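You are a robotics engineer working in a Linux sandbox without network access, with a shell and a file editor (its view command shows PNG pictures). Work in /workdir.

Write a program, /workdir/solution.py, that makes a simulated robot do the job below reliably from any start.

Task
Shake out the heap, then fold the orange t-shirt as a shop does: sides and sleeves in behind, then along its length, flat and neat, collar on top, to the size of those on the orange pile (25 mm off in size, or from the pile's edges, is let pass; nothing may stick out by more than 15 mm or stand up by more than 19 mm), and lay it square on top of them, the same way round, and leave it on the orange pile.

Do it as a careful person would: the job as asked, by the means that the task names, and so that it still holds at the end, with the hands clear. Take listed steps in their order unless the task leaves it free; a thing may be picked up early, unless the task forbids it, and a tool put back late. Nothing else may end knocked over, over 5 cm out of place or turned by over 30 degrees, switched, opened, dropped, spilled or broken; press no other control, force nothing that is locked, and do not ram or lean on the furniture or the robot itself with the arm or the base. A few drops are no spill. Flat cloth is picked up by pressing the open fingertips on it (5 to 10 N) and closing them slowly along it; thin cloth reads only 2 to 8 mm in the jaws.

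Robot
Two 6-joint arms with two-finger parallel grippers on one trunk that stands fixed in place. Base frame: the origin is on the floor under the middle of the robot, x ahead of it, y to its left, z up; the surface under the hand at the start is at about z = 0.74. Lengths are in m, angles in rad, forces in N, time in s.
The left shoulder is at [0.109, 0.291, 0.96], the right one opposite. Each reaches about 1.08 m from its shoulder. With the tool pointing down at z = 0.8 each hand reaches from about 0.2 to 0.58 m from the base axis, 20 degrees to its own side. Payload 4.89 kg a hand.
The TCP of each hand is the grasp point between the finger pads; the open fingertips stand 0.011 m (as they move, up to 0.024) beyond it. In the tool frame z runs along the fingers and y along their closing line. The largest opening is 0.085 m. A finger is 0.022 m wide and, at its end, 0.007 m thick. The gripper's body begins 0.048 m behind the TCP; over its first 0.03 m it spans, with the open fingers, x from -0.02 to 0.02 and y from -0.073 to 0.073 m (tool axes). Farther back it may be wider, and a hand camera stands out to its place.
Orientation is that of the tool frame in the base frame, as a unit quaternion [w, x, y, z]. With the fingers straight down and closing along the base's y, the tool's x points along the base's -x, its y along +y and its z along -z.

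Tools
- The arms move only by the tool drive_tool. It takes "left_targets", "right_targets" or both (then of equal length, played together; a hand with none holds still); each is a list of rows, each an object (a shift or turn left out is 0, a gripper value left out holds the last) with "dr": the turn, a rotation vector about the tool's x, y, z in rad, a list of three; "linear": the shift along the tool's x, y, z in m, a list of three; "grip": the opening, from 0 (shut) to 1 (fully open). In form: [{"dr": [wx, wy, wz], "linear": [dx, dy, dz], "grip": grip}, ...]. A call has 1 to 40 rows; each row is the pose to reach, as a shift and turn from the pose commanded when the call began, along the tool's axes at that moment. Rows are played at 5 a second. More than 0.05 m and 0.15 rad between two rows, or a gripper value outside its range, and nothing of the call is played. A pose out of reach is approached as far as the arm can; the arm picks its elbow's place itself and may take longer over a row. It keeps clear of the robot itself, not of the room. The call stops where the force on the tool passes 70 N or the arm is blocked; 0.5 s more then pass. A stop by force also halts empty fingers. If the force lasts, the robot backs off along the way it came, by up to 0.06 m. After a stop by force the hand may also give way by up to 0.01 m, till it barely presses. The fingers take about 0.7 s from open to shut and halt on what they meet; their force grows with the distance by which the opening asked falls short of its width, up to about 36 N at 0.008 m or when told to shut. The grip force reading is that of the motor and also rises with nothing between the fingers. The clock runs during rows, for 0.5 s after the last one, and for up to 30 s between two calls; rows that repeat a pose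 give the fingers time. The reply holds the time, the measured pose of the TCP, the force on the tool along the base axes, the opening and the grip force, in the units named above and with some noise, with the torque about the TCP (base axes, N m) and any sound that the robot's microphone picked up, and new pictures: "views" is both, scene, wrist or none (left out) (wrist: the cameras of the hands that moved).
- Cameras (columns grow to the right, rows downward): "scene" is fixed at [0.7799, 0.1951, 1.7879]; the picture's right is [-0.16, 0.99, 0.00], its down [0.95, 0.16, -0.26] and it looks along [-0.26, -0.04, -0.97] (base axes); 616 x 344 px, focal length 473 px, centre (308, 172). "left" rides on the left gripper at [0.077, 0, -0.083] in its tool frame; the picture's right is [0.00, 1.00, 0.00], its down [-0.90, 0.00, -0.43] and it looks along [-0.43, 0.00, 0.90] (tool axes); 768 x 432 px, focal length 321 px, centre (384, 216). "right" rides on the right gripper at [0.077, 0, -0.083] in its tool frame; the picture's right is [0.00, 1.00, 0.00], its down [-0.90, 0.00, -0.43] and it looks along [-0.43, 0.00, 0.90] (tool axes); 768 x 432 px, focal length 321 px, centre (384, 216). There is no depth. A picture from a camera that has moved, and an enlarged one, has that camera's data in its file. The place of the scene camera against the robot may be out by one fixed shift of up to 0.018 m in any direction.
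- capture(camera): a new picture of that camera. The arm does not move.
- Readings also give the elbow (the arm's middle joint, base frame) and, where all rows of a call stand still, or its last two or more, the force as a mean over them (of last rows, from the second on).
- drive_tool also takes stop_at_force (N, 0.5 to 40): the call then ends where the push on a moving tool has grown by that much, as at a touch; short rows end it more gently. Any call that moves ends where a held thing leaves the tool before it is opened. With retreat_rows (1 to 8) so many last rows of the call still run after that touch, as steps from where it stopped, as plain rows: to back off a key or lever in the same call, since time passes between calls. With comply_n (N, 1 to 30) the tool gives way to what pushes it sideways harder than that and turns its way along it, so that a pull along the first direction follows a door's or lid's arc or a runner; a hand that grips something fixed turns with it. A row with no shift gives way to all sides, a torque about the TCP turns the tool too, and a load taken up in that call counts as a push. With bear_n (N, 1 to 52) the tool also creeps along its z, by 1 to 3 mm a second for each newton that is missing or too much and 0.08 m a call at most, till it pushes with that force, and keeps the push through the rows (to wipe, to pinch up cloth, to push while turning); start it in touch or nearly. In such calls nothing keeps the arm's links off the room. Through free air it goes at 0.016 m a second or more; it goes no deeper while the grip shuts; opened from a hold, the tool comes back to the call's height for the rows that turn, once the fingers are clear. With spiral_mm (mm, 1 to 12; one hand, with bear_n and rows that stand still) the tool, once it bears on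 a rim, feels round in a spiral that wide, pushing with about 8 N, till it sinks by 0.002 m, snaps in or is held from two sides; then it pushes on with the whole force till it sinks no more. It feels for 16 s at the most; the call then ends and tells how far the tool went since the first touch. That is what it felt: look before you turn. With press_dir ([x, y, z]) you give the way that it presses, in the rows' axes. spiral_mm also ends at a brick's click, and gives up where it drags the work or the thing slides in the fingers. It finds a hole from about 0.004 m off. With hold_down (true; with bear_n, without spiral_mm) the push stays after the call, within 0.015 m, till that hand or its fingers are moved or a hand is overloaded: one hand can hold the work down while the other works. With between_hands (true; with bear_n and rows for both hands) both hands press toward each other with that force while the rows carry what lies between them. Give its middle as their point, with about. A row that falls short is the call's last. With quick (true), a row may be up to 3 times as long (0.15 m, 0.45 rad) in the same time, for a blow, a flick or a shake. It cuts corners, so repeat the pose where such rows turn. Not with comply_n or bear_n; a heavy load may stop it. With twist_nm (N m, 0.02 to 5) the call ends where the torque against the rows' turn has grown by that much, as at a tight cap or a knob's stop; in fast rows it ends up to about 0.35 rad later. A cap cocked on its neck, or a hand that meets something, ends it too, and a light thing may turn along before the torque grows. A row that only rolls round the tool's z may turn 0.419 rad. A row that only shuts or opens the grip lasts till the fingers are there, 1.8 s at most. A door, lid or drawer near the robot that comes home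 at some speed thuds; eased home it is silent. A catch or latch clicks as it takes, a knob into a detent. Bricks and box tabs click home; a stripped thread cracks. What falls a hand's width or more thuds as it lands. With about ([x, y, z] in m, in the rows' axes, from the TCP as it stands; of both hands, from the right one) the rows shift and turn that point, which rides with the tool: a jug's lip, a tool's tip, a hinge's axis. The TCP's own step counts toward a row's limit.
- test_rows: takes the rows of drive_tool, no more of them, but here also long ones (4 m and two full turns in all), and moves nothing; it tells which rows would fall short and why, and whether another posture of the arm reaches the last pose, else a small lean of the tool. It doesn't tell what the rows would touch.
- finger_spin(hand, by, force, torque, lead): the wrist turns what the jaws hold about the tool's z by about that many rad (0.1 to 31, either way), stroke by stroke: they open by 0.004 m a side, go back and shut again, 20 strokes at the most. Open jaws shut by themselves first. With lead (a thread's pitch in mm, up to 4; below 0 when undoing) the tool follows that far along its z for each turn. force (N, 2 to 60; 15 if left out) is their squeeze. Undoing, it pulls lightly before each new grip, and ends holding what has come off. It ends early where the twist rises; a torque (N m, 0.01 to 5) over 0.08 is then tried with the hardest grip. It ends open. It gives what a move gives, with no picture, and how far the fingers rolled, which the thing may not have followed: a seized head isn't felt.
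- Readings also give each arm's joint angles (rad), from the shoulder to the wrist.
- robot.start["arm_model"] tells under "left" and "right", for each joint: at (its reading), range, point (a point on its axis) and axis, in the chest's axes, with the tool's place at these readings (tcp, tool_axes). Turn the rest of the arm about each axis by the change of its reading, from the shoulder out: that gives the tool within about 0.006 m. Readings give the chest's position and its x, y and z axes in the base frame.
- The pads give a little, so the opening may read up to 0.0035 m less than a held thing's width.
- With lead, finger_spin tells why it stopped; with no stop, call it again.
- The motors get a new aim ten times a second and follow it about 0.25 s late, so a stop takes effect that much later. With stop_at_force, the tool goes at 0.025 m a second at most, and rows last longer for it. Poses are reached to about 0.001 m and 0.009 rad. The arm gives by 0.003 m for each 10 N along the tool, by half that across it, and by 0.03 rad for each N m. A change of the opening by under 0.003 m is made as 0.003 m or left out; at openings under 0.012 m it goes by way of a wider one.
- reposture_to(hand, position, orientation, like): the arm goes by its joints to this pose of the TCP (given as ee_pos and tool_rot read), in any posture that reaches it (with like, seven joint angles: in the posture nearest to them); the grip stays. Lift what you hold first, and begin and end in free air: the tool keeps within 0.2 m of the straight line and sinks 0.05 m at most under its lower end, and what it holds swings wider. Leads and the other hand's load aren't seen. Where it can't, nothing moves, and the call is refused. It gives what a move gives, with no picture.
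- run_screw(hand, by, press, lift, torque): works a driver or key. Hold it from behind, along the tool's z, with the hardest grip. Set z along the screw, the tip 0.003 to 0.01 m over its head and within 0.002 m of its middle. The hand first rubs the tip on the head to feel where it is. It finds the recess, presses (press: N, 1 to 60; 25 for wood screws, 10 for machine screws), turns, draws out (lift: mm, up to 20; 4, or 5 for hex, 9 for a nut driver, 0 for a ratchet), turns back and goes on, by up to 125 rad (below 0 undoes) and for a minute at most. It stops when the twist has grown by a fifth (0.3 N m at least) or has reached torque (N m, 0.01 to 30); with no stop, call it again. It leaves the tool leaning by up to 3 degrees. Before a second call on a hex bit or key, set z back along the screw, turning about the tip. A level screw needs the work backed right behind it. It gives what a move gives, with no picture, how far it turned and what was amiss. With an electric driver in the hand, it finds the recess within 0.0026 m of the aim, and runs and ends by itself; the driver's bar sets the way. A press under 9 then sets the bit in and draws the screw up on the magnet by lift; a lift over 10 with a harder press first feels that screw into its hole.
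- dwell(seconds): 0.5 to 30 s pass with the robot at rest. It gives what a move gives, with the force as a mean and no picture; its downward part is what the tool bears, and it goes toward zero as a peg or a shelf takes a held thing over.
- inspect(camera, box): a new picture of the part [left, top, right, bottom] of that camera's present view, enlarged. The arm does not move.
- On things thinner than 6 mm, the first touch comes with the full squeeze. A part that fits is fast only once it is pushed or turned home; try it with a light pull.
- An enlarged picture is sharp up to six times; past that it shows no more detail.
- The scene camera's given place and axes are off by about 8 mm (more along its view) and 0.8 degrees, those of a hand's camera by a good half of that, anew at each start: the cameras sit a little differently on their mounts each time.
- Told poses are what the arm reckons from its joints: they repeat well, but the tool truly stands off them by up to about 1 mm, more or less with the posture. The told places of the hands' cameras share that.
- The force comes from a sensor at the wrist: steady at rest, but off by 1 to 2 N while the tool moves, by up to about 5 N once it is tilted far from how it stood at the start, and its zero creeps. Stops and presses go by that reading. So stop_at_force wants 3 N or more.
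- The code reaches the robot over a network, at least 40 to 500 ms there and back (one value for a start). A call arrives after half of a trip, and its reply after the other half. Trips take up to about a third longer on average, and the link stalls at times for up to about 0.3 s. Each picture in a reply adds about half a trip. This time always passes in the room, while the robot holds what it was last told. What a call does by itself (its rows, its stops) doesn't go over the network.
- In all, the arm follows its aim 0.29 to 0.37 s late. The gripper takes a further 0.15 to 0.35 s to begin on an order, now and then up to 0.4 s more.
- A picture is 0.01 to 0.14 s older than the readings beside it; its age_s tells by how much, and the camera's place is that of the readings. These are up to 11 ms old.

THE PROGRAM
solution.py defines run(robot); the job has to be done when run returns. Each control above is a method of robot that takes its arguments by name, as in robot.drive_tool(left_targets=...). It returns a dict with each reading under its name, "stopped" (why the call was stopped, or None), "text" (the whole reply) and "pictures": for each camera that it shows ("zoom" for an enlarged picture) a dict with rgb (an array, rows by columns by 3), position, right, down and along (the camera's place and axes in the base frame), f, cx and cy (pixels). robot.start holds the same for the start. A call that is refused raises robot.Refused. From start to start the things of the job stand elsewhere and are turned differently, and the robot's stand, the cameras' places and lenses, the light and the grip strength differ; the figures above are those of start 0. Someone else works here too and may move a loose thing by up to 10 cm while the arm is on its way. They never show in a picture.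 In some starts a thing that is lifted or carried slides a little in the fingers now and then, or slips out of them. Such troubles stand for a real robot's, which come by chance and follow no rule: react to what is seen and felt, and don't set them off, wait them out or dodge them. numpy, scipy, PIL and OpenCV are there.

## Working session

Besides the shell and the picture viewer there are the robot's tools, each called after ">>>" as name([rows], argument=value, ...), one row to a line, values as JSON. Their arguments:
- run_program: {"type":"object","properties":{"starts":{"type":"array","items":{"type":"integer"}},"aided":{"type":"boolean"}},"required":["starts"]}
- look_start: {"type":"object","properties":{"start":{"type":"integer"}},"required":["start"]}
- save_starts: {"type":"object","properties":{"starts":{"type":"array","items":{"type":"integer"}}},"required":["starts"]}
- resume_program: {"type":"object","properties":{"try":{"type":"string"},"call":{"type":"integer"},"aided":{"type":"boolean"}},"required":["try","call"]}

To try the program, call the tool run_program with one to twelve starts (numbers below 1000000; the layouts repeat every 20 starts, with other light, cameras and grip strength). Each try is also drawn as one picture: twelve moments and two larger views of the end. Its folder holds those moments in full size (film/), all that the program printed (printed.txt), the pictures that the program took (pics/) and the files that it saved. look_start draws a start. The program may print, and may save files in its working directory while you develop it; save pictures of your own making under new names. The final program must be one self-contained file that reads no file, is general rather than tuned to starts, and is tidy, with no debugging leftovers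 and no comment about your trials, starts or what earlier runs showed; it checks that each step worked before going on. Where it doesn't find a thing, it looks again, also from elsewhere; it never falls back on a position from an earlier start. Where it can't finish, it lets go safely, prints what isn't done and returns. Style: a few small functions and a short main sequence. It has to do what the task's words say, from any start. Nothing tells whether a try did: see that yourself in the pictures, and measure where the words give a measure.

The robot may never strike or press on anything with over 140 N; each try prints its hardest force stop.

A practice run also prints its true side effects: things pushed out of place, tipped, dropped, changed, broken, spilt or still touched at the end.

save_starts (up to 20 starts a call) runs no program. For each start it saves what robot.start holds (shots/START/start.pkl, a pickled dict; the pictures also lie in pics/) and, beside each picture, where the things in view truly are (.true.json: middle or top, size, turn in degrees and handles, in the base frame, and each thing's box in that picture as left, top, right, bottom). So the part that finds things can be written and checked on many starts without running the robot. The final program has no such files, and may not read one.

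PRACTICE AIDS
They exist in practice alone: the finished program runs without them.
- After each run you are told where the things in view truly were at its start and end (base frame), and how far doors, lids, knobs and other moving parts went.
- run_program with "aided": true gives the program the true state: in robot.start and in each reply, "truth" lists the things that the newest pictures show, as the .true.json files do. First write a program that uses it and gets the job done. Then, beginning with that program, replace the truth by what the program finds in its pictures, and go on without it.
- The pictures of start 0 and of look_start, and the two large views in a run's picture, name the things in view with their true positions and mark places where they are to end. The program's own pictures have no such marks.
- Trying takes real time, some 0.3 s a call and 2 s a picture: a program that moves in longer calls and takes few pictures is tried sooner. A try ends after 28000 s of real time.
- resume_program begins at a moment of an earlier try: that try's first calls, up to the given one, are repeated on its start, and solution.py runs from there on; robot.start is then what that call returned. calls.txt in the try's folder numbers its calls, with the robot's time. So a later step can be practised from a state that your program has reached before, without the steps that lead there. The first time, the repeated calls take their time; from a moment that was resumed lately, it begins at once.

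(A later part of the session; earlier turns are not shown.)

```bash
cd /workdir && ls && wc -l p_*.py && cat build.sh && cat p_head.py p_move.py
```

```text
body.py
build.sh
cal.py
clear.py
e1.py
e2.py
e3.py
e_pinch.py
fin.py
gaps.py
geo.py
holds.py
keep_009.py
kin.py
lib0.py
log.txt
mk.py
mock.py
mock2.py
montage.py
own.py
p_dbg.py
p_head.py
p_move.py
p_see.py
p_steps.py
pics
pilechk.py
runs
see.py
shots
solution.py
st.py
start0
strips.py
t1.py
t2.py
t3.py
tags.py
top.py
v
variants.txt
   59 p_dbg.py
   58 p_head.py
  159 p_move.py
  138 p_see.py
  326 p_steps.py
  740 total
#!/bin/bash
cd /workdir
cat p_head.py p_see.py p_move.py p_steps.py > body.py
( cat body.py; echo "VARIANTS = $(cat variants.txt 2>/dev/null || echo {})"; cat p_dbg.py ) > solution.py
cat p_head.py p_see.py > see.py
"""Shake out the heaped t-shirt, fold it as a shop does and lay it on the orange pile.

The shirt is hung by its lowest point until the hands have two opposite corners, spread face up
with the collar to the right, and folded under three times: near side, far side, lower half.
"""
import cv2
import numpy as np
from scipy import ndimage, optimize
from scipy.spatial.transform import Rotation

LEFT, RIGHT = HANDS = ("left", "right")
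OTHER = {LEFT: RIGHT, RIGHT: LEFT}
SIDE = {LEFT: 1.0, RIGHT: -1.0}
ARM_BASE = {LEFT: np.array([0.06, 0.42]), RIGHT: np.array([0.06, -0.42])}
TABLE = 0.74
PILE_TOP = TABLE + 0.045
WIDTH, LENGTH = 0.286, 0.372        # a folded shirt

# Half of the shirt's outline as (u, v): u across from its middle, v from the collar to the hem.
HALF = np.array([[0, 0.017], [0.045, 0.013], [0.078, 0], [0.093, 0.015], [0.21, 0.074], [0.373, 0.193],
                 [0.285, 0.317], [0.24, 0.299], [0.242, 0.67], [0, 0.67]])
SLEEVE_TIP, HEM_CORNER = HALF[5], HALF[8]
WHEEL = 0.182                       # v of the white wheel on the chest

CELL = 0.002
CORNER = np.array([0.26, -0.70])
GRID = CORNER + CELL * np.moveaxis(np.mgrid[:440, :690], 0, -1)


class Trouble(Exception):
    """A step did not work."""


def unit(v):
    return np.asarray(v, float) / np.linalg.norm(v)


def heading(angle):
    return np.array([np.cos(angle), np.sin(angle)])


def angle_of(v):
    return np.arctan2(v[1], v[0])


class Frame:
    """Place of a flat thing: (u, v) on it -> (x, y). Its v axis points at the given angle."""

    def __init__(self, origin, angle, mirror=1):
        self.origin, self.angle, self.mirror = np.asarray(origin, float), angle, mirror
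        self.axes = np.array([mirror * heading(angle - np.pi / 2), heading(angle)])

    def __call__(self, uv):
        return self.origin + np.asarray(uv) @ self.axes

    def local(self, xy):
        return (np.asarray(xy) - self.origin) @ self.axes.T


# ---------------------------------------------------------------- moving

SLOW, BRISK, FREE = (0.045, 0.13), (0.075, 0.25), (0.12, 0.36)      # m and rad per row


def turned(vector):
    return Rotation.from_rotvec(vector).as_matrix()


def aim(direction, tilt=0.0):
    """The tool, leaning from straight down toward a direction, its camera behind, closing across it."""
    return turned([0, 0, direction]) @ turned([0, np.pi - tilt, 0])


def inward(hand, turn=0.0, tilt=0.0):
    """The tool facing the other hand. Without a turn, the hands stand in a line along y."""
    return aim(turn - SIDE[hand] * np.pi / 2, tilt)


def outward_angle(hand, xy):
    return angle_of(np.asarray(xy)[:2] - ARM_BASE[hand])


def pose(hand, xy, z, tool):
    """A position and this orientation, leant away from the shoulder as far as the arm's reach needs."""
    place, direction = np.r_[xy[:2], z], outward_angle(hand, xy)
    for lean in np.arange(0, 1.7, 0.03):
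        leant = turned(np.r_[heading(direction - np.pi / 2), 0] * lean) @ tool
        wrist = place - 0.2425 * leant[:, 2] - np.r_[ARM_BASE[hand], 0.96]
        plane = angle_of(wrist) + SIDE[hand] * np.arcsin(min(1, 0.127 / np.hypot(*wrist[:2])))
        normal = np.r_[heading(plane + np.pi / 2), 0]
        wrist -= 0.1 * unit(np.cross(leant[:, 2], normal))
        if np.linalg.norm(wrist - normal * (wrist @ normal)) < 0.8:
            break
    return place, leant


def abreast(middle, z, span, turn=0.0, tilts=(0.0, 0.0)):
    """Both hands a span apart, facing each other."""
    half = span / 2 * heading(turn + np.pi / 2)
    return {hand: pose(hand, np.asarray(middle) + SIDE[hand] * half, z, inward(hand, turn, tilt))
            for hand, tilt in zip(HANDS, tilts)}


class Arms:
    """The two arms, driven by poses in the base frame."""

    def __init__(self, robot):
        self.robot, self.reply = robot, robot.start

    def at(self, hand):
        return np.array(self.reply[hand + "_ee_pos"])

    def tool(self, hand):
        return Rotation.from_quat(np.roll(self.reply[hand + "_tool_rot"], -1)).as_matrix()

    def holds(self, hand):
        return 0.0008 < self.reply[hand + "_finger_gap"] < 0.02

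    def span(self):
        return np.linalg.norm(self.at(LEFT) - self.at(RIGHT))

    def shifted(self, hands, shift):
        return {hand: (self.at(hand) + shift, self.tool(hand)) for hand in hands}

    def picture(self, camera):
        reply = self.robot.capture(camera=camera)
        DBG.truth(reply)  #D
        return reply["pictures"][camera]

    def play(self, steps, grips=None, **options):
        """One row for each step (hand -> pose); grips is hand -> an opening, or one for each row."""
        for first in range(0, len(steps), 40):
            rows = {}
            for hand in steps[0]:
                place, tool = self.at(hand), self.tool(hand)
                rows[hand + "_targets"] = mine = []
                for i, step in list(enumerate(steps))[first:first + 40]:
                    mine.append({"linear": (tool.T @ (step[hand][0] - place)).tolist(),
                                 "dr": Rotation.from_matrix(tool.T @ step[hand][1]).as_rotvec().tolist()})
                    if hand in (grips or {}):
                        mine[-1]["grip"] = float(np.broadcast_to(grips[hand], len(steps))[i])
            self.reply = self.robot.drive_tool(**rows, **options)
            DBG.call(self)  #D
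            if self.reply["stopped"]:
                raise Trouble(self.reply["stopped"])

    def move(self, *stations, pace=SLOW, rest=0, **options):
        """Go in straight lines through the stations (hand -> pose), then rest for some rows."""
        now = self.shifted({hand for station in stations for hand in station}, 0)
        steps = []
        for station in stations:
            goal = {**now, **station}
            ways = {hand: (goal[hand][0] - place, Rotation.from_matrix(tool.T @ goal[hand][1]).as_rotvec())
                    for hand, (place, tool) in now.items()}
            count = 1 + int(max(max(np.linalg.norm(way, axis=1) / pace) for way in ways.values()))
            steps += [{hand: (place + share * ways[hand][0], tool @ turned(share * ways[hand][1]))
                       for hand, (place, tool) in now.items()} for share in np.arange(1, count + 1) / count]
            now = goal
        self.play(steps + [now] * rest, quick=pace != SLOW, **options)

    def carry(self, *stations, hands=HANDS, **options):
        """Move with the cloth, and check that it is still held."""
        self.move(*stations, **options)
        if not all(self.holds(hand) for hand in hands):
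            raise Trouble("the shirt slipped out of the fingers")


def pinch(arms, spots, opening=0.5, side=0):
    """Pinch up the cloth at the spots (hand -> point, tool). The finger on the given side of x stays put."""
    for attempt in range(3):
        above = {hand: pose(hand, point, point[2] + 0.034, tool) for hand, (point, tool) in spots.items()}
        arms.move({hand: (place + [0, 0, 0.07], tool) for hand, (place, tool) in above.items()},
                  pace=FREE, grips=dict.fromkeys(spots, opening), rest=1)
        arms.move(above)
        shut = np.r_[np.zeros(3), np.linspace(0, 1, 7), 1, 1]
        slide = {hand: arms.tool(hand)[:, 1] * 0.04 * opening for hand in spots}
        slide = {hand: way * (np.sign(way[0] + way[1] / 9) * side or 0.3) for hand, way in slide.items()}
        arms.play([{hand: (arms.at(hand) + share * slide[hand], arms.tool(hand)) for hand in spots} for share in shut],
                  dict.fromkeys(spots, np.maximum(opening * (1 - shut), DBG.ajar)), bear_n=7)
        arms.move(*[arms.shifted(spots, [0, 0, z]) for z in (0.001, 0.002, 0.003, 0.006, 0.015)], rest=2,
                  views="wrist",  #D
                  grips=dict.fromkeys(spots, 0))
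        DBG.note("pinched")  #D
        spots = {hand: spot for hand, spot in spots.items() if not arms.holds(hand)}
        opening += 0.15
        if not spots:
            return
    raise Trouble("the cloth could not be pinched up")


def tauten(arms, step=0.005):
    """Draw the hands apart until the cloth between them is taut."""
    way, pulls = unit(arms.at(LEFT) - arms.at(RIGHT)), []
    for i in range(12):
        arms.carry({hand: (arms.at(hand) + SIDE[hand] * way * min(i, 1) * step / 2, arms.tool(hand)) for hand in HANDS},
                   rest=3)
        if i == 0: DBG.note("keys", [k for k in arms.reply if "force" in k])  #D
        force = {hand: arms.reply.get(hand + "_mean force", arms.reply[hand + "_ft_force"]) for hand in HANDS}
        pulls.append(np.subtract(force[RIGHT], force[LEFT]) @ way / 2)
        if pulls[-1] - min(pulls) > DBG.pull:
            break
    DBG.note("taut", arms.span(), np.round(np.array(pulls) - min(pulls), 1).tolist())  #D


def let_go(arms, hands, onward=(0, 0)):
    """Open the fingers and draw them off upward, brushing the pinched ridge over on the way."""
    onward = np.r_[onward, 0]
    style = DBG.style if onward.any() else 0  #D
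    if style == 2:  #D
        opening = np.r_[np.zeros(4), np.linspace(0, 0.45, 5), 0.45, 0.45]  #D
        arms.play([arms.shifted(hands, onward * 0.04 * o) for o in opening], dict.fromkeys(hands, opening), bear_n=4)  #D
        return arms.move(arms.shifted(hands, [0, 0, 0.02]), arms.shifted(hands, [0, 0, 0.1]))  #D
    if style == 0: onward = 0 * onward  #D
    arms.move(*[arms.shifted(hands, 0)] * 4, arms.shifted(hands, 0.02 * onward + [0, 0, 0.004]),
              arms.shifted(hands, 0.04 * onward + [0, 0, 0.02]), arms.shifted(hands, 0.04 * onward + [0, 0, 0.1]),
              grips=dict.fromkeys(hands, 0.35))
```

```bash
cd /workdir && cat p_steps.py
```

```text
# ---------------------------------------------------------------- the work place

class Bench:
    """What the hands' cameras know of the table and the pile."""

    def __init__(self, arms):
        self.arms = arms
        pictures = self.look_down({LEFT: (0.6, 0.42), RIGHT: (0.62, -0.48)})
        self.table = {hand: table_colour(picture) for hand, picture in pictures.items()}
        seen = colours(pictures[RIGHT], level(TABLE))
        wood = (np.abs(seen - self.table[RIGHT]) < [0.1, 0.15, 0.5]).all(-1)
        x, y = GRID[:, 0, 0], GRID[0, :, 1]
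        self.near = x[np.argmax(wood[:, (y > -0.48) & (y < -0.3)].mean(1) > 0.5)]
        self.right = y[np.argmax(wood[(x > 0.45) & (x < 0.95)].mean(0) > 0.5)]
        self.find_pile(pictures[LEFT])
        self.cloth, self.white = self.chart({RIGHT: pictures[RIGHT]})
        DBG.note("bench", self.near, self.right)  #D

    def look_down(self, places):
        self.arms.move({hand: (np.r_[xy, 1.25], inward(hand)) for hand, xy in places.items()},
                       pace=FREE, grips=dict.fromkeys(places, 1), rest=2, views="both")
        DBG.note("looked")  #D
        return {hand: self.arms.reply["pictures"][hand] for hand in places}

    def find_pile(self, picture):
        """The pile's frame has its origin in the middle, and v runs from the collar to the fold."""
        cloth, _ = cloth_and_print(orangeness(colours(picture, level(PILE_TOP - 0.005)), self.table[LEFT]))
        top, share = find_shape(cloth, folded(LENGTH), np.radians(np.arange(140, 221, 4)))
        self.pile = Frame(top([0, LENGTH / 2 + 0.005]), top.angle)
        DBG.note("pile", self.pile.origin, np.degrees(self.pile.angle) - 270, share)  #D
        if share < 0.4:
            raise Trouble("the orange pile is not seen")

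    def pile_edge(self, x):
        """y of the right edge of the pile's board, taken on to this x."""
        corner = self.pile([-WIDTH / 2 - 0.015, 0])
        return corner[1] + (x - corner[0]) * np.tan(self.pile.angle)

    def on_pile(self, xy, margin):
        return (np.abs(self.pile.local(xy)) < [WIDTH / 2 + margin, LENGTH / 2 + margin]).all(-1)

    def ground(self, xy):
        return np.r_[xy, PILE_TOP if self.on_pile(xy, 0.015) else TABLE]

    def room(self):
        """Where to fold: x of the near fold and y of the collar. If room is short, the hem goes well onto the pile."""
        x = self.near + 0.1
        y = min(self.pile_edge(x), self.pile_edge(x + WIDTH)) - HEM_CORNER[1] + 0.003
        if y > self.right - 0.03:
            return x, min(y, self.right + 0.02)
        x = self.pile([0.02 - WIDTH / 2, 0.075 - LENGTH / 2])[0] - WIDTH
        return x, max(self.pile_edge(0.6) - 0.58, self.pile_edge(x + WIDTH) - 0.58, self.right + 0.01)

    def chart(self, pictures):
        """The shirt on the free table as seen from above, each place from the nearest camera."""
        orange, nearest = np.zeros(GRID.shape[:2]), np.full(GRID.shape[:2], np.inf)
        for hand, picture in pictures.items():
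            seen = orangeness(colours(picture, level(TABLE + 0.005)), self.table[hand])
            away = np.where(seen != 0, np.linalg.norm(GRID - picture["position"][:2], axis=-1), np.inf)
            orange, nearest = np.where(away < nearest, seen, orange), np.minimum(away, nearest)
        orange[(GRID[..., 0] < self.near + 0.006) | (GRID[..., 1] < self.right + 0.004) | self.on_pile(GRID, 0.025)] = 0
        DBG.save(orange)  #D
        return cloth_and_print(orange)

    def survey(self, places=None):
        self.cloth, self.white = self.chart(self.look_down(places or {LEFT: (0.62, 0.09), RIGHT: (0.62, -0.46)}))


# ---------------------------------------------------------------- shaking out

MIDDLE = np.array([0.56, -0.12])    # where the shirt is hung up


def grab_heap(arms, bench):
    """Take the top of the heap, or else the middle of the shirt, with the right hand."""
    shirt = largest(bench.cloth > 0)
    depth = ndimage.distance_transform_edt(shirt)
    spot = GRID[depth > 0.6 * depth.max()].mean(0)
    if value_at(bench.cloth, [spot]) < 0.5:
        spot = GRID[np.unravel_index(depth.argmax(), depth.shape)]
    camera = arms.at(RIGHT)[:2] - [0, 0.077]
    top = spot + 0.07 * (camera - spot)             # the heap is high, so it shows too far off
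    DBG.note("heap", spot, top)  #D
    arms.move({RIGHT: pose(RIGHT, top, TABLE + 0.2, aim(0.8))}, pace=FREE, grips={RIGHT: 0.7})
    arms.move({RIGHT: pose(RIGHT, top, TABLE + 0.07, aim(0.8))}, rest=1)
    arms.move(*[arms.shifted([RIGHT], [0, 0, 0.001 * i]) for i in range(8)], grips={RIGHT: 0})
    DBG.note("grabbed")  #D
    if not arms.holds(RIGHT):
        pinch(arms, {RIGHT: (bench.ground(spot), aim(0.8))})


def hang_up(arms, bench, hand, height):
    """Let the shirt hang from one hand alone, and return its lowest point as the other hand sees it."""
    other, side = OTHER[hand], SIDE[hand]
    raised = lambda z, tilt: pose(hand, MIDDLE, z, aim(outward_angle(hand, MIDDLE), tilt))
    top = raised(height, 1.57 if height > 1.5 else 1.05)
    eye = np.r_[0.5, MIDDLE[1] - side * 0.36, 1.02], aim(side * 1.41, 1.08)
    if arms.holds(other):
        aside = np.r_[MIDDLE - [0, side * 0.33], 1.15], aim(side * 1.0, 0.7)
        arms.carry({hand: (np.r_[MIDDLE + [0, side * 0.07], 1.25], raised(1.25, 0.8)[1]), other: aside},
                   hands=[hand], pace=BRISK)
        stations = [{other: aside}] * 3
    else:
        stations = [{**arms.shifted([hand], [0, 0, 0.15]), other: (eye[0] + [0, -side * 0.05, 0.15], inward(other))}]
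    arms.carry(*stations, {hand: top, other: eye}, hands=[hand], pace=BRISK, grips={other: 1}, rest=3)
    picture = arms.picture(other)
    sideways = np.r_[heading(angle_of(MIDDLE - picture["position"][:2]) + np.pi / 2), 0]
    drop, offset = np.mgrid[0:min(0.75, height - TABLE - 0.05):0.003, -0.22:0.22:0.003]
    points = top[0] + offset[..., None] * sideways - drop[..., None] * [0, 0, 1]
    seen = colours(picture, points)
    shirt = points[largest((orangeness(seen, bench.table[other]) > 0) & (seen[..., 2] > 2.9))]
    lowest = shirt[shirt[:, 2] < shirt[:, 2].min() + 0.006].mean(0)
    DBG.note("hang", hand, "length", height - lowest[2])  #D
    return lowest


def catch_lowest(arms, bench, hand, lowest, catcher):
    """Trail the hanging shirt's lowest point on the table and pinch it there."""
    other, side = OTHER[hand], SIDE[hand]
    touch = arms.at(hand) - [0, 0, lowest[2] - TABLE]
    tool = aim(outward_angle(hand, MIDDLE), 1.4 if touch[2] > 1.36 else 1.05)
    arms.carry(*[{hand: (touch + [0, side * y, z], tool),
                  other: (np.r_[MIDDLE + [0, side * y2], z2], inward(other, 0, tilt))}
                 for y, z, y2, z2, tilt in ((0, 0.02, -0.2, 0.98, 0.4), (0.12, -0.05, -0.1, 0.96, 0.2),
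                                            (0.32, -0.17, 0.02, 0.93, 0))], hands=[hand], views="both")
    cloth, _ = bench.chart({other: arms.reply["pictures"][other]})
    end = GRID[largest((cloth > 0) & (np.abs(GRID - [lowest[0], MIDDLE[1] + side * 0.03]).max(-1) < 0.17))]
    tip = end[side * end[:, 1] < (side * end[:, 1]).min() + 0.004].mean(0)
    spot = end[np.linalg.norm(end - tip, axis=1) < 0.045].mean(0)
    DBG.note("tip", tip, spot)  #D
    if catcher == hand:
        arms.move({hand: (np.r_[MIDDLE + [0, side * 0.26], TABLE + 0.12], aim(outward_angle(hand, MIDDLE), 0.3)),
                   other: (np.r_[MIDDLE - [0, side * 0.4], 1.15], inward(other))}, pace=BRISK)
        let_go(arms, [hand])
    pinch(arms, {catcher: (bench.ground(spot), inward(catcher))})


def take_corners(arms, bench, hand, fresh):
    """Pass the shirt from hand to hand by its lowest point until two far corners are held; their distance."""
    for _ in range(6):
        lowest = hang_up(arms, bench, hand, 1.45 if fresh else 1.66)
        length = arms.at(hand)[2] - lowest[2]
        # Held in its middle, the shirt mostly hangs lowest with a sleeve, which is for the right hand.
        catcher = RIGHT if fresh and length < 0.47 else OTHER[hand]
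        catch_lowest(arms, bench, hand, lowest, catcher)
        if length > 0.68 and not fresh:
            return length - 0.045
        hand, fresh = catcher, False
    raise Trouble("no two corners were found")


def hang_between(arms, span, hang, y, turn=0.0):
    """Lift the shirt clear of the table between the hands, the right one at y."""
    lifted = max(arms.at(LEFT)[2], arms.at(RIGHT)[2], TABLE + 0.2)
    middle = [np.clip((arms.at(LEFT)[0] + arms.at(RIGHT)[0]) / 2, 0.5, 0.75), y + span / 2]
    arms.carry({hand: pose(hand, arms.at(hand), lifted, inward(hand, turn)) for hand in HANDS},
               abreast(middle, TABLE + hang + 0.04, span, turn), pace=BRISK, views="both")
    DBG.note("hanging")  #D


def draw_out(arms, bench, hang, start, end, y, height, turn=0.0):
    """Touch down with the hanging shirt at x = start, and draw it out till the hands are at x = end and this height."""
    span, way = arms.span(), np.sign(end - start)
    last = abreast([end, y + span / 2], TABLE, span, turn)
    floor = {hand: PILE_TOP if bench.on_pile(place[:2], 0.035) else TABLE for hand, (place, _) in last.items()}

    def station(x, z):
        return {hand: pose(hand, place, max(TABLE + z, floor[hand] + min(z, height)), inward(hand, turn))
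                for hand, (place, _) in abreast([x, y + span / 2], TABLE, span, turn).items()}

    arms.carry(station(start, hang + 0.04), station(start, hang + 0.01), pace=BRISK)
    slope = min(1, (abs(end - start) - 0.05) / (hang - 0.06))
    arms.carry(*[station(start + way * (0.03 + slope * drop), max(height, hang - 0.02 - drop))
                 for drop in np.linspace(0, hang - 0.08, 4)], station(end, height), views="both")
    DBG.note("laid")  #D


def shake_out(arms, bench):
    """End with the shirt spread face up and the left hand on a hem corner; returns the shirt's frame."""
    hand = next((hand for hand in HANDS if arms.holds(hand)), None)
    fresh, away = hand is None, False
    if fresh:
        grab_heap(arms, bench)
    shoulder = outline(np.vstack([mirrored(HALF[1:3]), HALF[:8], [[0.241, 0.42]]]))
    for _ in range(4):
        span = take_corners(arms, bench, hand or RIGHT, fresh)
        y = min(bench.pile_edge(0.6), 0.15) + 0.03 - span
        hang_between(arms, span, 0.48, y)
        arms.play([arms.shifted(HANDS, [x, 0, 0]) for x in (0.09, 0.09, -0.04, -0.04, 0.09, 0.09, 0, 0)], quick=True)
        draw_out(arms, bench, 0.48, *((0.42, 0.93) if away else (0.89, 0.38)), y, 0.08)
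        let_go(arms, [RIGHT])
        bench.survey({RIGHT: (0.66, -0.38)})
        shirt, share = find_shape(bench.cloth, shoulder, np.radians(np.arange(0, 360, 4)), mirrors=(1, -1))
        face_up = np.sum(bench.white & within(shirt([0, WHEEL]), 0.06)) > 40
        DBG.note("diag", share, np.degrees(shirt.angle), shirt.mirror, face_up, shirt(HEM_CORNER))  #D
        hand, fresh, away = LEFT, False, False
        if share > 0.55:
            if face_up and np.linalg.norm(shirt(HEM_CORNER) - arms.at(LEFT)[:2]) < 0.2:
                return shirt
            # Begin again from the free sleeve. Which sleeve it is tells which way the front will face.
            pinch(arms, {RIGHT: (bench.ground(shirt([0.33, 0.203])), aim(0))})
            hand, away = RIGHT, (shirt.mirror > 0) == face_up
        DBG.limit(arms, 125)  #D
    raise Trouble("the shirt would not spread out")


def lay_flat(arms, bench, shirt):
    """Take the shoulder above the held hem corner and lay the shirt out with its collar to the right."""
    pinch(arms, {RIGHT: (bench.ground(shirt([0.18, 0.085])), inward(RIGHT, shirt.angle - np.pi / 2))})
    y, turn = bench.room()[1] + 0.085, -0.1 * shirt.mirror
    hang_between(arms, np.clip(arms.span(), 0.52, 0.56), 0.56, y, turn)
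    tauten(arms, 0.008)
    draw_out(arms, bench, 0.56, *((0.40, 0.925) if shirt.mirror > 0 else (0.99, 0.465)), y, 0.05, turn)
    let_go(arms, HANDS)


# ---------------------------------------------------------------- folding

SHOULDER_V, HEM_V = 0.07, 0.635     # where the side folds are pinched
TOP_WIDTH, HEM_WIDTH = 0.28, 0.27


def find_front(bench):
    bench.survey()
    shirt = find_print(bench.white)
    if shirt is None or abs(shirt.angle - np.pi / 2) > 0.5:
        raise Trouble("the shirt does not lie face up with its collar to the right")
    DBG.note("front", shirt.origin, np.degrees(shirt.angle))  #D
    return shirt


def pinch_fold_line(arms, bench, shirt, u_top, u_hem, side):
    """Pinch the shirt a little way in from its shoulder and from its hem."""
    top, hem = shirt([u_top, SHOULDER_V]), shirt([u_hem, HEM_V])
    way = unit(hem - top)
    top = top + way * np.nan_to_num(0.13 - reach(bench.cloth, top + 0.1 * way, -way))
    top = top + way * max(0, bench.right + 0.022 - top[1])
    hem = hem + way * np.fmin(0, reach(bench.cloth, hem - 0.1 * way, way) - 0.135)
    DBG.note("fold line", u_top, u_hem, shirt.local(top), shirt.local(hem), top, hem, bench.ground(hem)[2])  #D
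    pinch(arms, {hand: (bench.ground(xy), inward(hand, angle_of(way) - np.pi / 2))
                 for hand, xy in ((LEFT, hem), (RIGHT, top))}, side=side)


def fold_near_side(arms, bench, open_side):
    """Lift the shirt by the near fold line and lay it down again over the side that hangs from it."""
    shirt = find_front(bench)
    middle = side_line(bench.cloth, shirt, open_side, 0.38, 0.59)(HEM_V) - open_side * HEM_CORNER[0]
    pinch_fold_line(arms, bench, shirt, -TOP_WIDTH / 2, middle - HEM_WIDTH / 2, side=1)
    x, y = bench.room() + np.array([0.015, SHOULDER_V])
    hang_between(arms, arms.span(), 0.525, y)
    tauten(arms)
    draw_out(arms, bench, 0.525, x + 0.5, x, y, 0.032)
    let_go(arms, HANDS, [-1, 0])


def fold_far_side(arms, bench):
    """Turn the far fold line up like a page until its side hangs free, and lay it back over that side."""
    shirt = find_front(bench)
    near = side_line(bench.cloth, shirt, -1, 0.08, 0.59)
    pinch_fold_line(arms, bench, shirt, near(SHOULDER_V) + TOP_WIDTH, near(HEM_V) + HEM_WIDTH, side=-1)
    tauten(arms)
    held = arms.shifted(HANDS, 0)
    across = heading(angle_of(arms.at(LEFT) - arms.at(RIGHT)) - np.pi / 2)
    page = lambda *path: [{hand: pose(hand, place[:2] + u * across, place[2] + z, tool)
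                           for hand, (place, tool) in held.items()} for u, z in path]
    arms.carry(*page((0, 0.03), (-0.04, 0.115), (-0.115, 0.185), (-0.2, 0.225)), rest=1, views="both")
    DBG.note("page up")  #D
    arms.carry(*page((-0.195, 0.195), (-0.015, 0.01), (DBG.over, -0.008)), views="both")
    DBG.note("page down")  #D
    let_go(arms, HANDS, across)


def fold_onto_pile(arms, bench):
    """Lift the strip by its cross fold, so that its lower half hangs behind, and lay it on the pile."""
    DBG.stereo(arms, RIGHT, [0.6, -0.25], TABLE, "strip views")  #D
    shirt = find_front(bench)
    near, far = (side_line(bench.cloth, shirt, side, 0.08, 0.59) for side in (-1, 1))
    axis = (near + far) / 2
    middle, way = shirt([axis(LENGTH), LENGTH + 0.004]), unit(shirt([axis(1), 1]) - shirt([axis(0), 0]))
    DBG.note("strip", (far - near)([0.07, 0.372, 0.635]), axis(WHEEL), np.degrees(angle_of(way)))  #D
    span, turn, tilts = DBG.span, angle_of(way) - np.pi, (0.1, 0.28)
    hands = abreast(middle, TABLE, span, turn, tilts)
    pinch(arms, {hand: (hands[hand][0], inward(hand, turn, tilt)) for hand, tilt in zip(HANDS, tilts)})
    arms.carry(arms.shifted(HANDS, [0, 0, 0.02]))
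    tauten(arms, 0.003)
    span, middle, up = arms.span(), (arms.at(LEFT) + arms.at(RIGHT))[:2] / 2, PILE_TOP + LENGTH + 0.04
    arms.carry(*[abreast(middle - back * way, z, span, turn, tilts)
                 for back, z in ((0.03, TABLE + 0.12), (0.11, TABLE + 0.28), (0.1, up))], views="both")
    DBG.note("packet hangs")  #D
    pile, squared = bench.pile, bench.pile.angle - np.pi
    along = lambda v, z: abreast(pile([0, v - LENGTH / 2]), PILE_TOP + z, span, squared, tilts)
    arms.carry(abreast((middle + pile([0, -0.2])) / 2, up, span, (turn + squared) / 2, tilts),
               along(-0.01, up - PILE_TOP), rest=3, views="both")
    DBG.note("over pile")  #D
    arms.carry(along(-0.01, LENGTH + 0.005), along(0.035, LENGTH - 0.03), along(0.175, LENGTH - 0.165),
               along(LENGTH - 0.055, 0.065), along(LENGTH - 0.016, 0.036), pace=SLOW, views="both")
    DBG.note("packet laid")  #D
    let_go(arms, HANDS, pile.axes[1])


def check_pile(arms, bench):
    DBG.finish(arms, bench)  #D


def run(robot):
    arms = Arms(robot)
    DBG.begin(robot)  #D
    bench = Bench(arms)
    for attempt in range(3):
        try:
            if attempt and not any(map(arms.holds, HANDS)):
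                bench.survey()
            shirt = shake_out(arms, bench)
            lay_flat(arms, bench, shirt)
            fold_near_side(arms, bench, -shirt.mirror)
            fold_far_side(arms, bench)
            fold_onto_pile(arms, bench)
            check_pile(arms, bench)
            return
        except (Trouble, robot.Refused) as trouble:
            DBG.note("TROUBLE", repr(trouble))  #D
            if arms.reply["t"] > 70: break  #D
    print("The shirt is not folded.")
```

```bash
cd /workdir && cat p_see.py
```

```text
# ---------------------------------------------------------------- seeing

def colours(picture, points):
    """Redness, yellowness and log brightness at these 3-D points; NaN where they are out of sight."""
    rays = points - np.asarray(picture["position"])
    depth = np.maximum(rays @ np.asarray(picture["along"]), 1e-6)
    a, b = rays @ np.asarray(picture["right"]) / depth, rays @ np.asarray(picture["down"]) / depth
    r, g, blue = np.moveaxis(np.log(cv2.GaussianBlur(picture["rgb"].astype(np.float32), (0, 0), 0.8) + 4), -1, 0)
    columns, rows = (np.float32(picture[c] + picture["f"] * t - 0.5) for c, t in (("cx", a), ("cy", b)))
    seen = cv2.remap(np.dstack([r - g, g - blue, g]), columns, rows, cv2.INTER_LINEAR, borderValue=[np.nan] * 3)
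    seen[(b > 0.10) & (np.abs(a) > 0.36 - 0.3 * b)] = np.nan        # behind the open fingers
    return seen


def level(z):
    return np.dstack([GRID, np.full(GRID.shape[:2], z)])


def table_colour(picture):
    seen = colours(picture, level(TABLE))[(GRID[..., 0] > 0.45) & (np.abs(GRID[..., 1]) < 0.45)]
    seen = seen[np.isfinite(seen[:, 0])]
    return np.median(seen[seen[:, 2] > np.percentile(seen[:, 2], 60)], axis=0)


def orangeness(seen, table):
    """+1 on orange cloth, -1 off it, 0 where nothing is seen."""
    return np.nan_to_num(np.clip((seen[..., 0] - table[0] - 0.15) / 0.08, -1, 1))


def value_at(image, xy):
    cells = np.moveaxis((np.asarray(xy) - CORNER) / CELL, -1, 0)
    return ndimage.map_coordinates(image, cells, order=1)


def largest(mask):
    labels, count = ndimage.label(ndimage.binary_opening(mask, iterations=2))
    if not count:
        raise Trouble("no cloth is seen")
    return labels == 1 + np.argmax(np.bincount(labels.ravel())[1:])


def within(xy, radius):
    return np.linalg.norm(GRID - xy, axis=-1) < radius


def cloth_and_print(orange):
    """The whole cloth (+1, -1 or 0 as above), and where it is printed on."""
    whole = ndimage.binary_fill_holes(orange > 0)
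    return np.where(whole, 1, orange), whole & (orange < 0)


def outline(*lines):
    """Points and outward normals along lines that run anticlockwise round a shape."""
    points, normals = [], []
    for line in lines:
        for a, b in zip(np.asarray(line, float)[:-1], np.asarray(line, float)[1:]):
            n = max(1, round(np.linalg.norm(b - a) / 0.015))
            points += [a + (b - a) * (i + 0.5) / n for i in range(n)]
            normals += [unit([b[1] - a[1], a[0] - b[0]])] * n
    return np.array(points), np.array(normals)


def mirrored(line):
    return np.asarray(line)[::-1] * [-1, 1]


def folded(length):
    """The outline of a shirt with both sides folded in, down to this v."""
    half = np.vstack([HALF[:4], [[WIDTH / 2, 0.04], [WIDTH / 2, length], [0, length]]])
    return outline(half, mirrored(half))


def agreement(cloth, frame, shape, margin):
    """For each outline point: 1 where cloth lies inside it and none outside."""
    points, normals = shape
    return (value_at(cloth, frame(points - margin * normals)) - value_at(cloth, frame(points + margin * normals))) / 2


def find_shape(cloth, shape, angles, mirrors=(1,)):
    """The frame in which the outline fits the cloth best, and the share of its seen points that fit."""
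    coarse = ndimage.gaussian_filter(cloth, 2)[::3, ::3].astype(np.float32)
    coarse, (points, normals), found = np.pad(coarse, 60), shape, []
    for frame in (Frame([0, 0], angle, mirror) for angle in angles for mirror in mirrors):
        cells = [np.rint(frame(points + side * normals) / (3 * CELL)).astype(int) for side in (-0.012, 0.012)]
        low = np.vstack(cells).min(0)
        kernel = np.zeros(np.vstack(cells).max(0) - low + 1, np.float32)
        for where, sign in zip(cells, (1, -1)):
            np.add.at(kernel, tuple((where - low).T), sign)
        _, score, _, (column, row) = cv2.minMaxLoc(cv2.matchTemplate(coarse, kernel, cv2.TM_CCORR))
        found.append((score, CORNER + 3 * CELL * (np.array([row, column]) - low - 60), frame))
    _, origin, frame = max(found, key=lambda f: f[0])
    smooth = ndimage.gaussian_filter(cloth, 2.5)

    def moved(step):
        trial = Frame([0, 0], frame.angle + 4 * step[2], frame.mirror)
        return Frame(origin + step[:2] + frame(points.mean(0)) - trial(points.mean(0)), trial.angle, trial.mirror)

    best = moved(optimize.minimize(lambda step: -agreement(smooth, moved(step), shape, 0.005).sum(), np.zeros(3),
                                   method="Nelder-Mead",
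                                   options={"initial_simplex": np.eye(4, 3) * 0.006, "xatol": 2e-4}).x)
    seen = np.abs(value_at(cloth, best(points + 0.012 * normals))) > 0.01
    return best, np.sum(agreement(cloth, best, shape, 0.012) > 0.6) / max(seen.sum(), len(points) / 2)


def reach(cloth, start, way):
    """How far the cloth goes on from start along this unit vector; NaN if it runs out of sight."""
    steps = np.arange(0, 0.4, 0.001)
    lanes = start + steps[:, None, None] * way + np.linspace(-0.01, 0.01, 5)[:, None] * [way[1], -way[0]]
    profile = value_at(cloth, lanes).mean(1)
    end = np.argmax(profile <= 0)
    return steps[end] if profile[end:end + 8].min() < -0.5 else np.nan


def side_line(cloth, frame, side, first, last):
    """u of the cloth's edge on this side, as a straight function of v."""
    vs = np.arange(first, last, 0.02)
    us = side * np.array([reach(cloth, frame([0, v]), side * frame.axes[0]) for v in vs])
    seen = np.isfinite(us)
    DBG.note("side", side, np.int32(1000 * us[seen]).tolist())  #D
    if seen.sum() < 3:
        raise Trouble("the shirt's side is not seen")
    return np.poly1d(np.polyfit(vs[seen], us[seen], 1))


def find_print(white):
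    """The shirt's frame from the wheel and the line of text on its chest; None if they don't show."""
    blobs = ndimage.binary_fill_holes(ndimage.binary_closing(white, iterations=3))
    depth = CELL * ndimage.distance_transform_edt(blobs)
    if depth.max() < 0.018:
        return None
    wheel = GRID[blobs & within(GRID[np.unravel_index(depth.argmax(), depth.shape)], 0.052)].mean(0)
    text = GRID[white & within(wheel, 0.13) & ~within(wheel, 0.052)]
    if len(text) < 80:
        return None
    across = np.linalg.eigh(np.cov(text.T))[1][:, 0]
    across *= np.sign(across @ (text.mean(0) - wheel))
    return Frame(wheel - WHEEL * across, angle_of(across))
```

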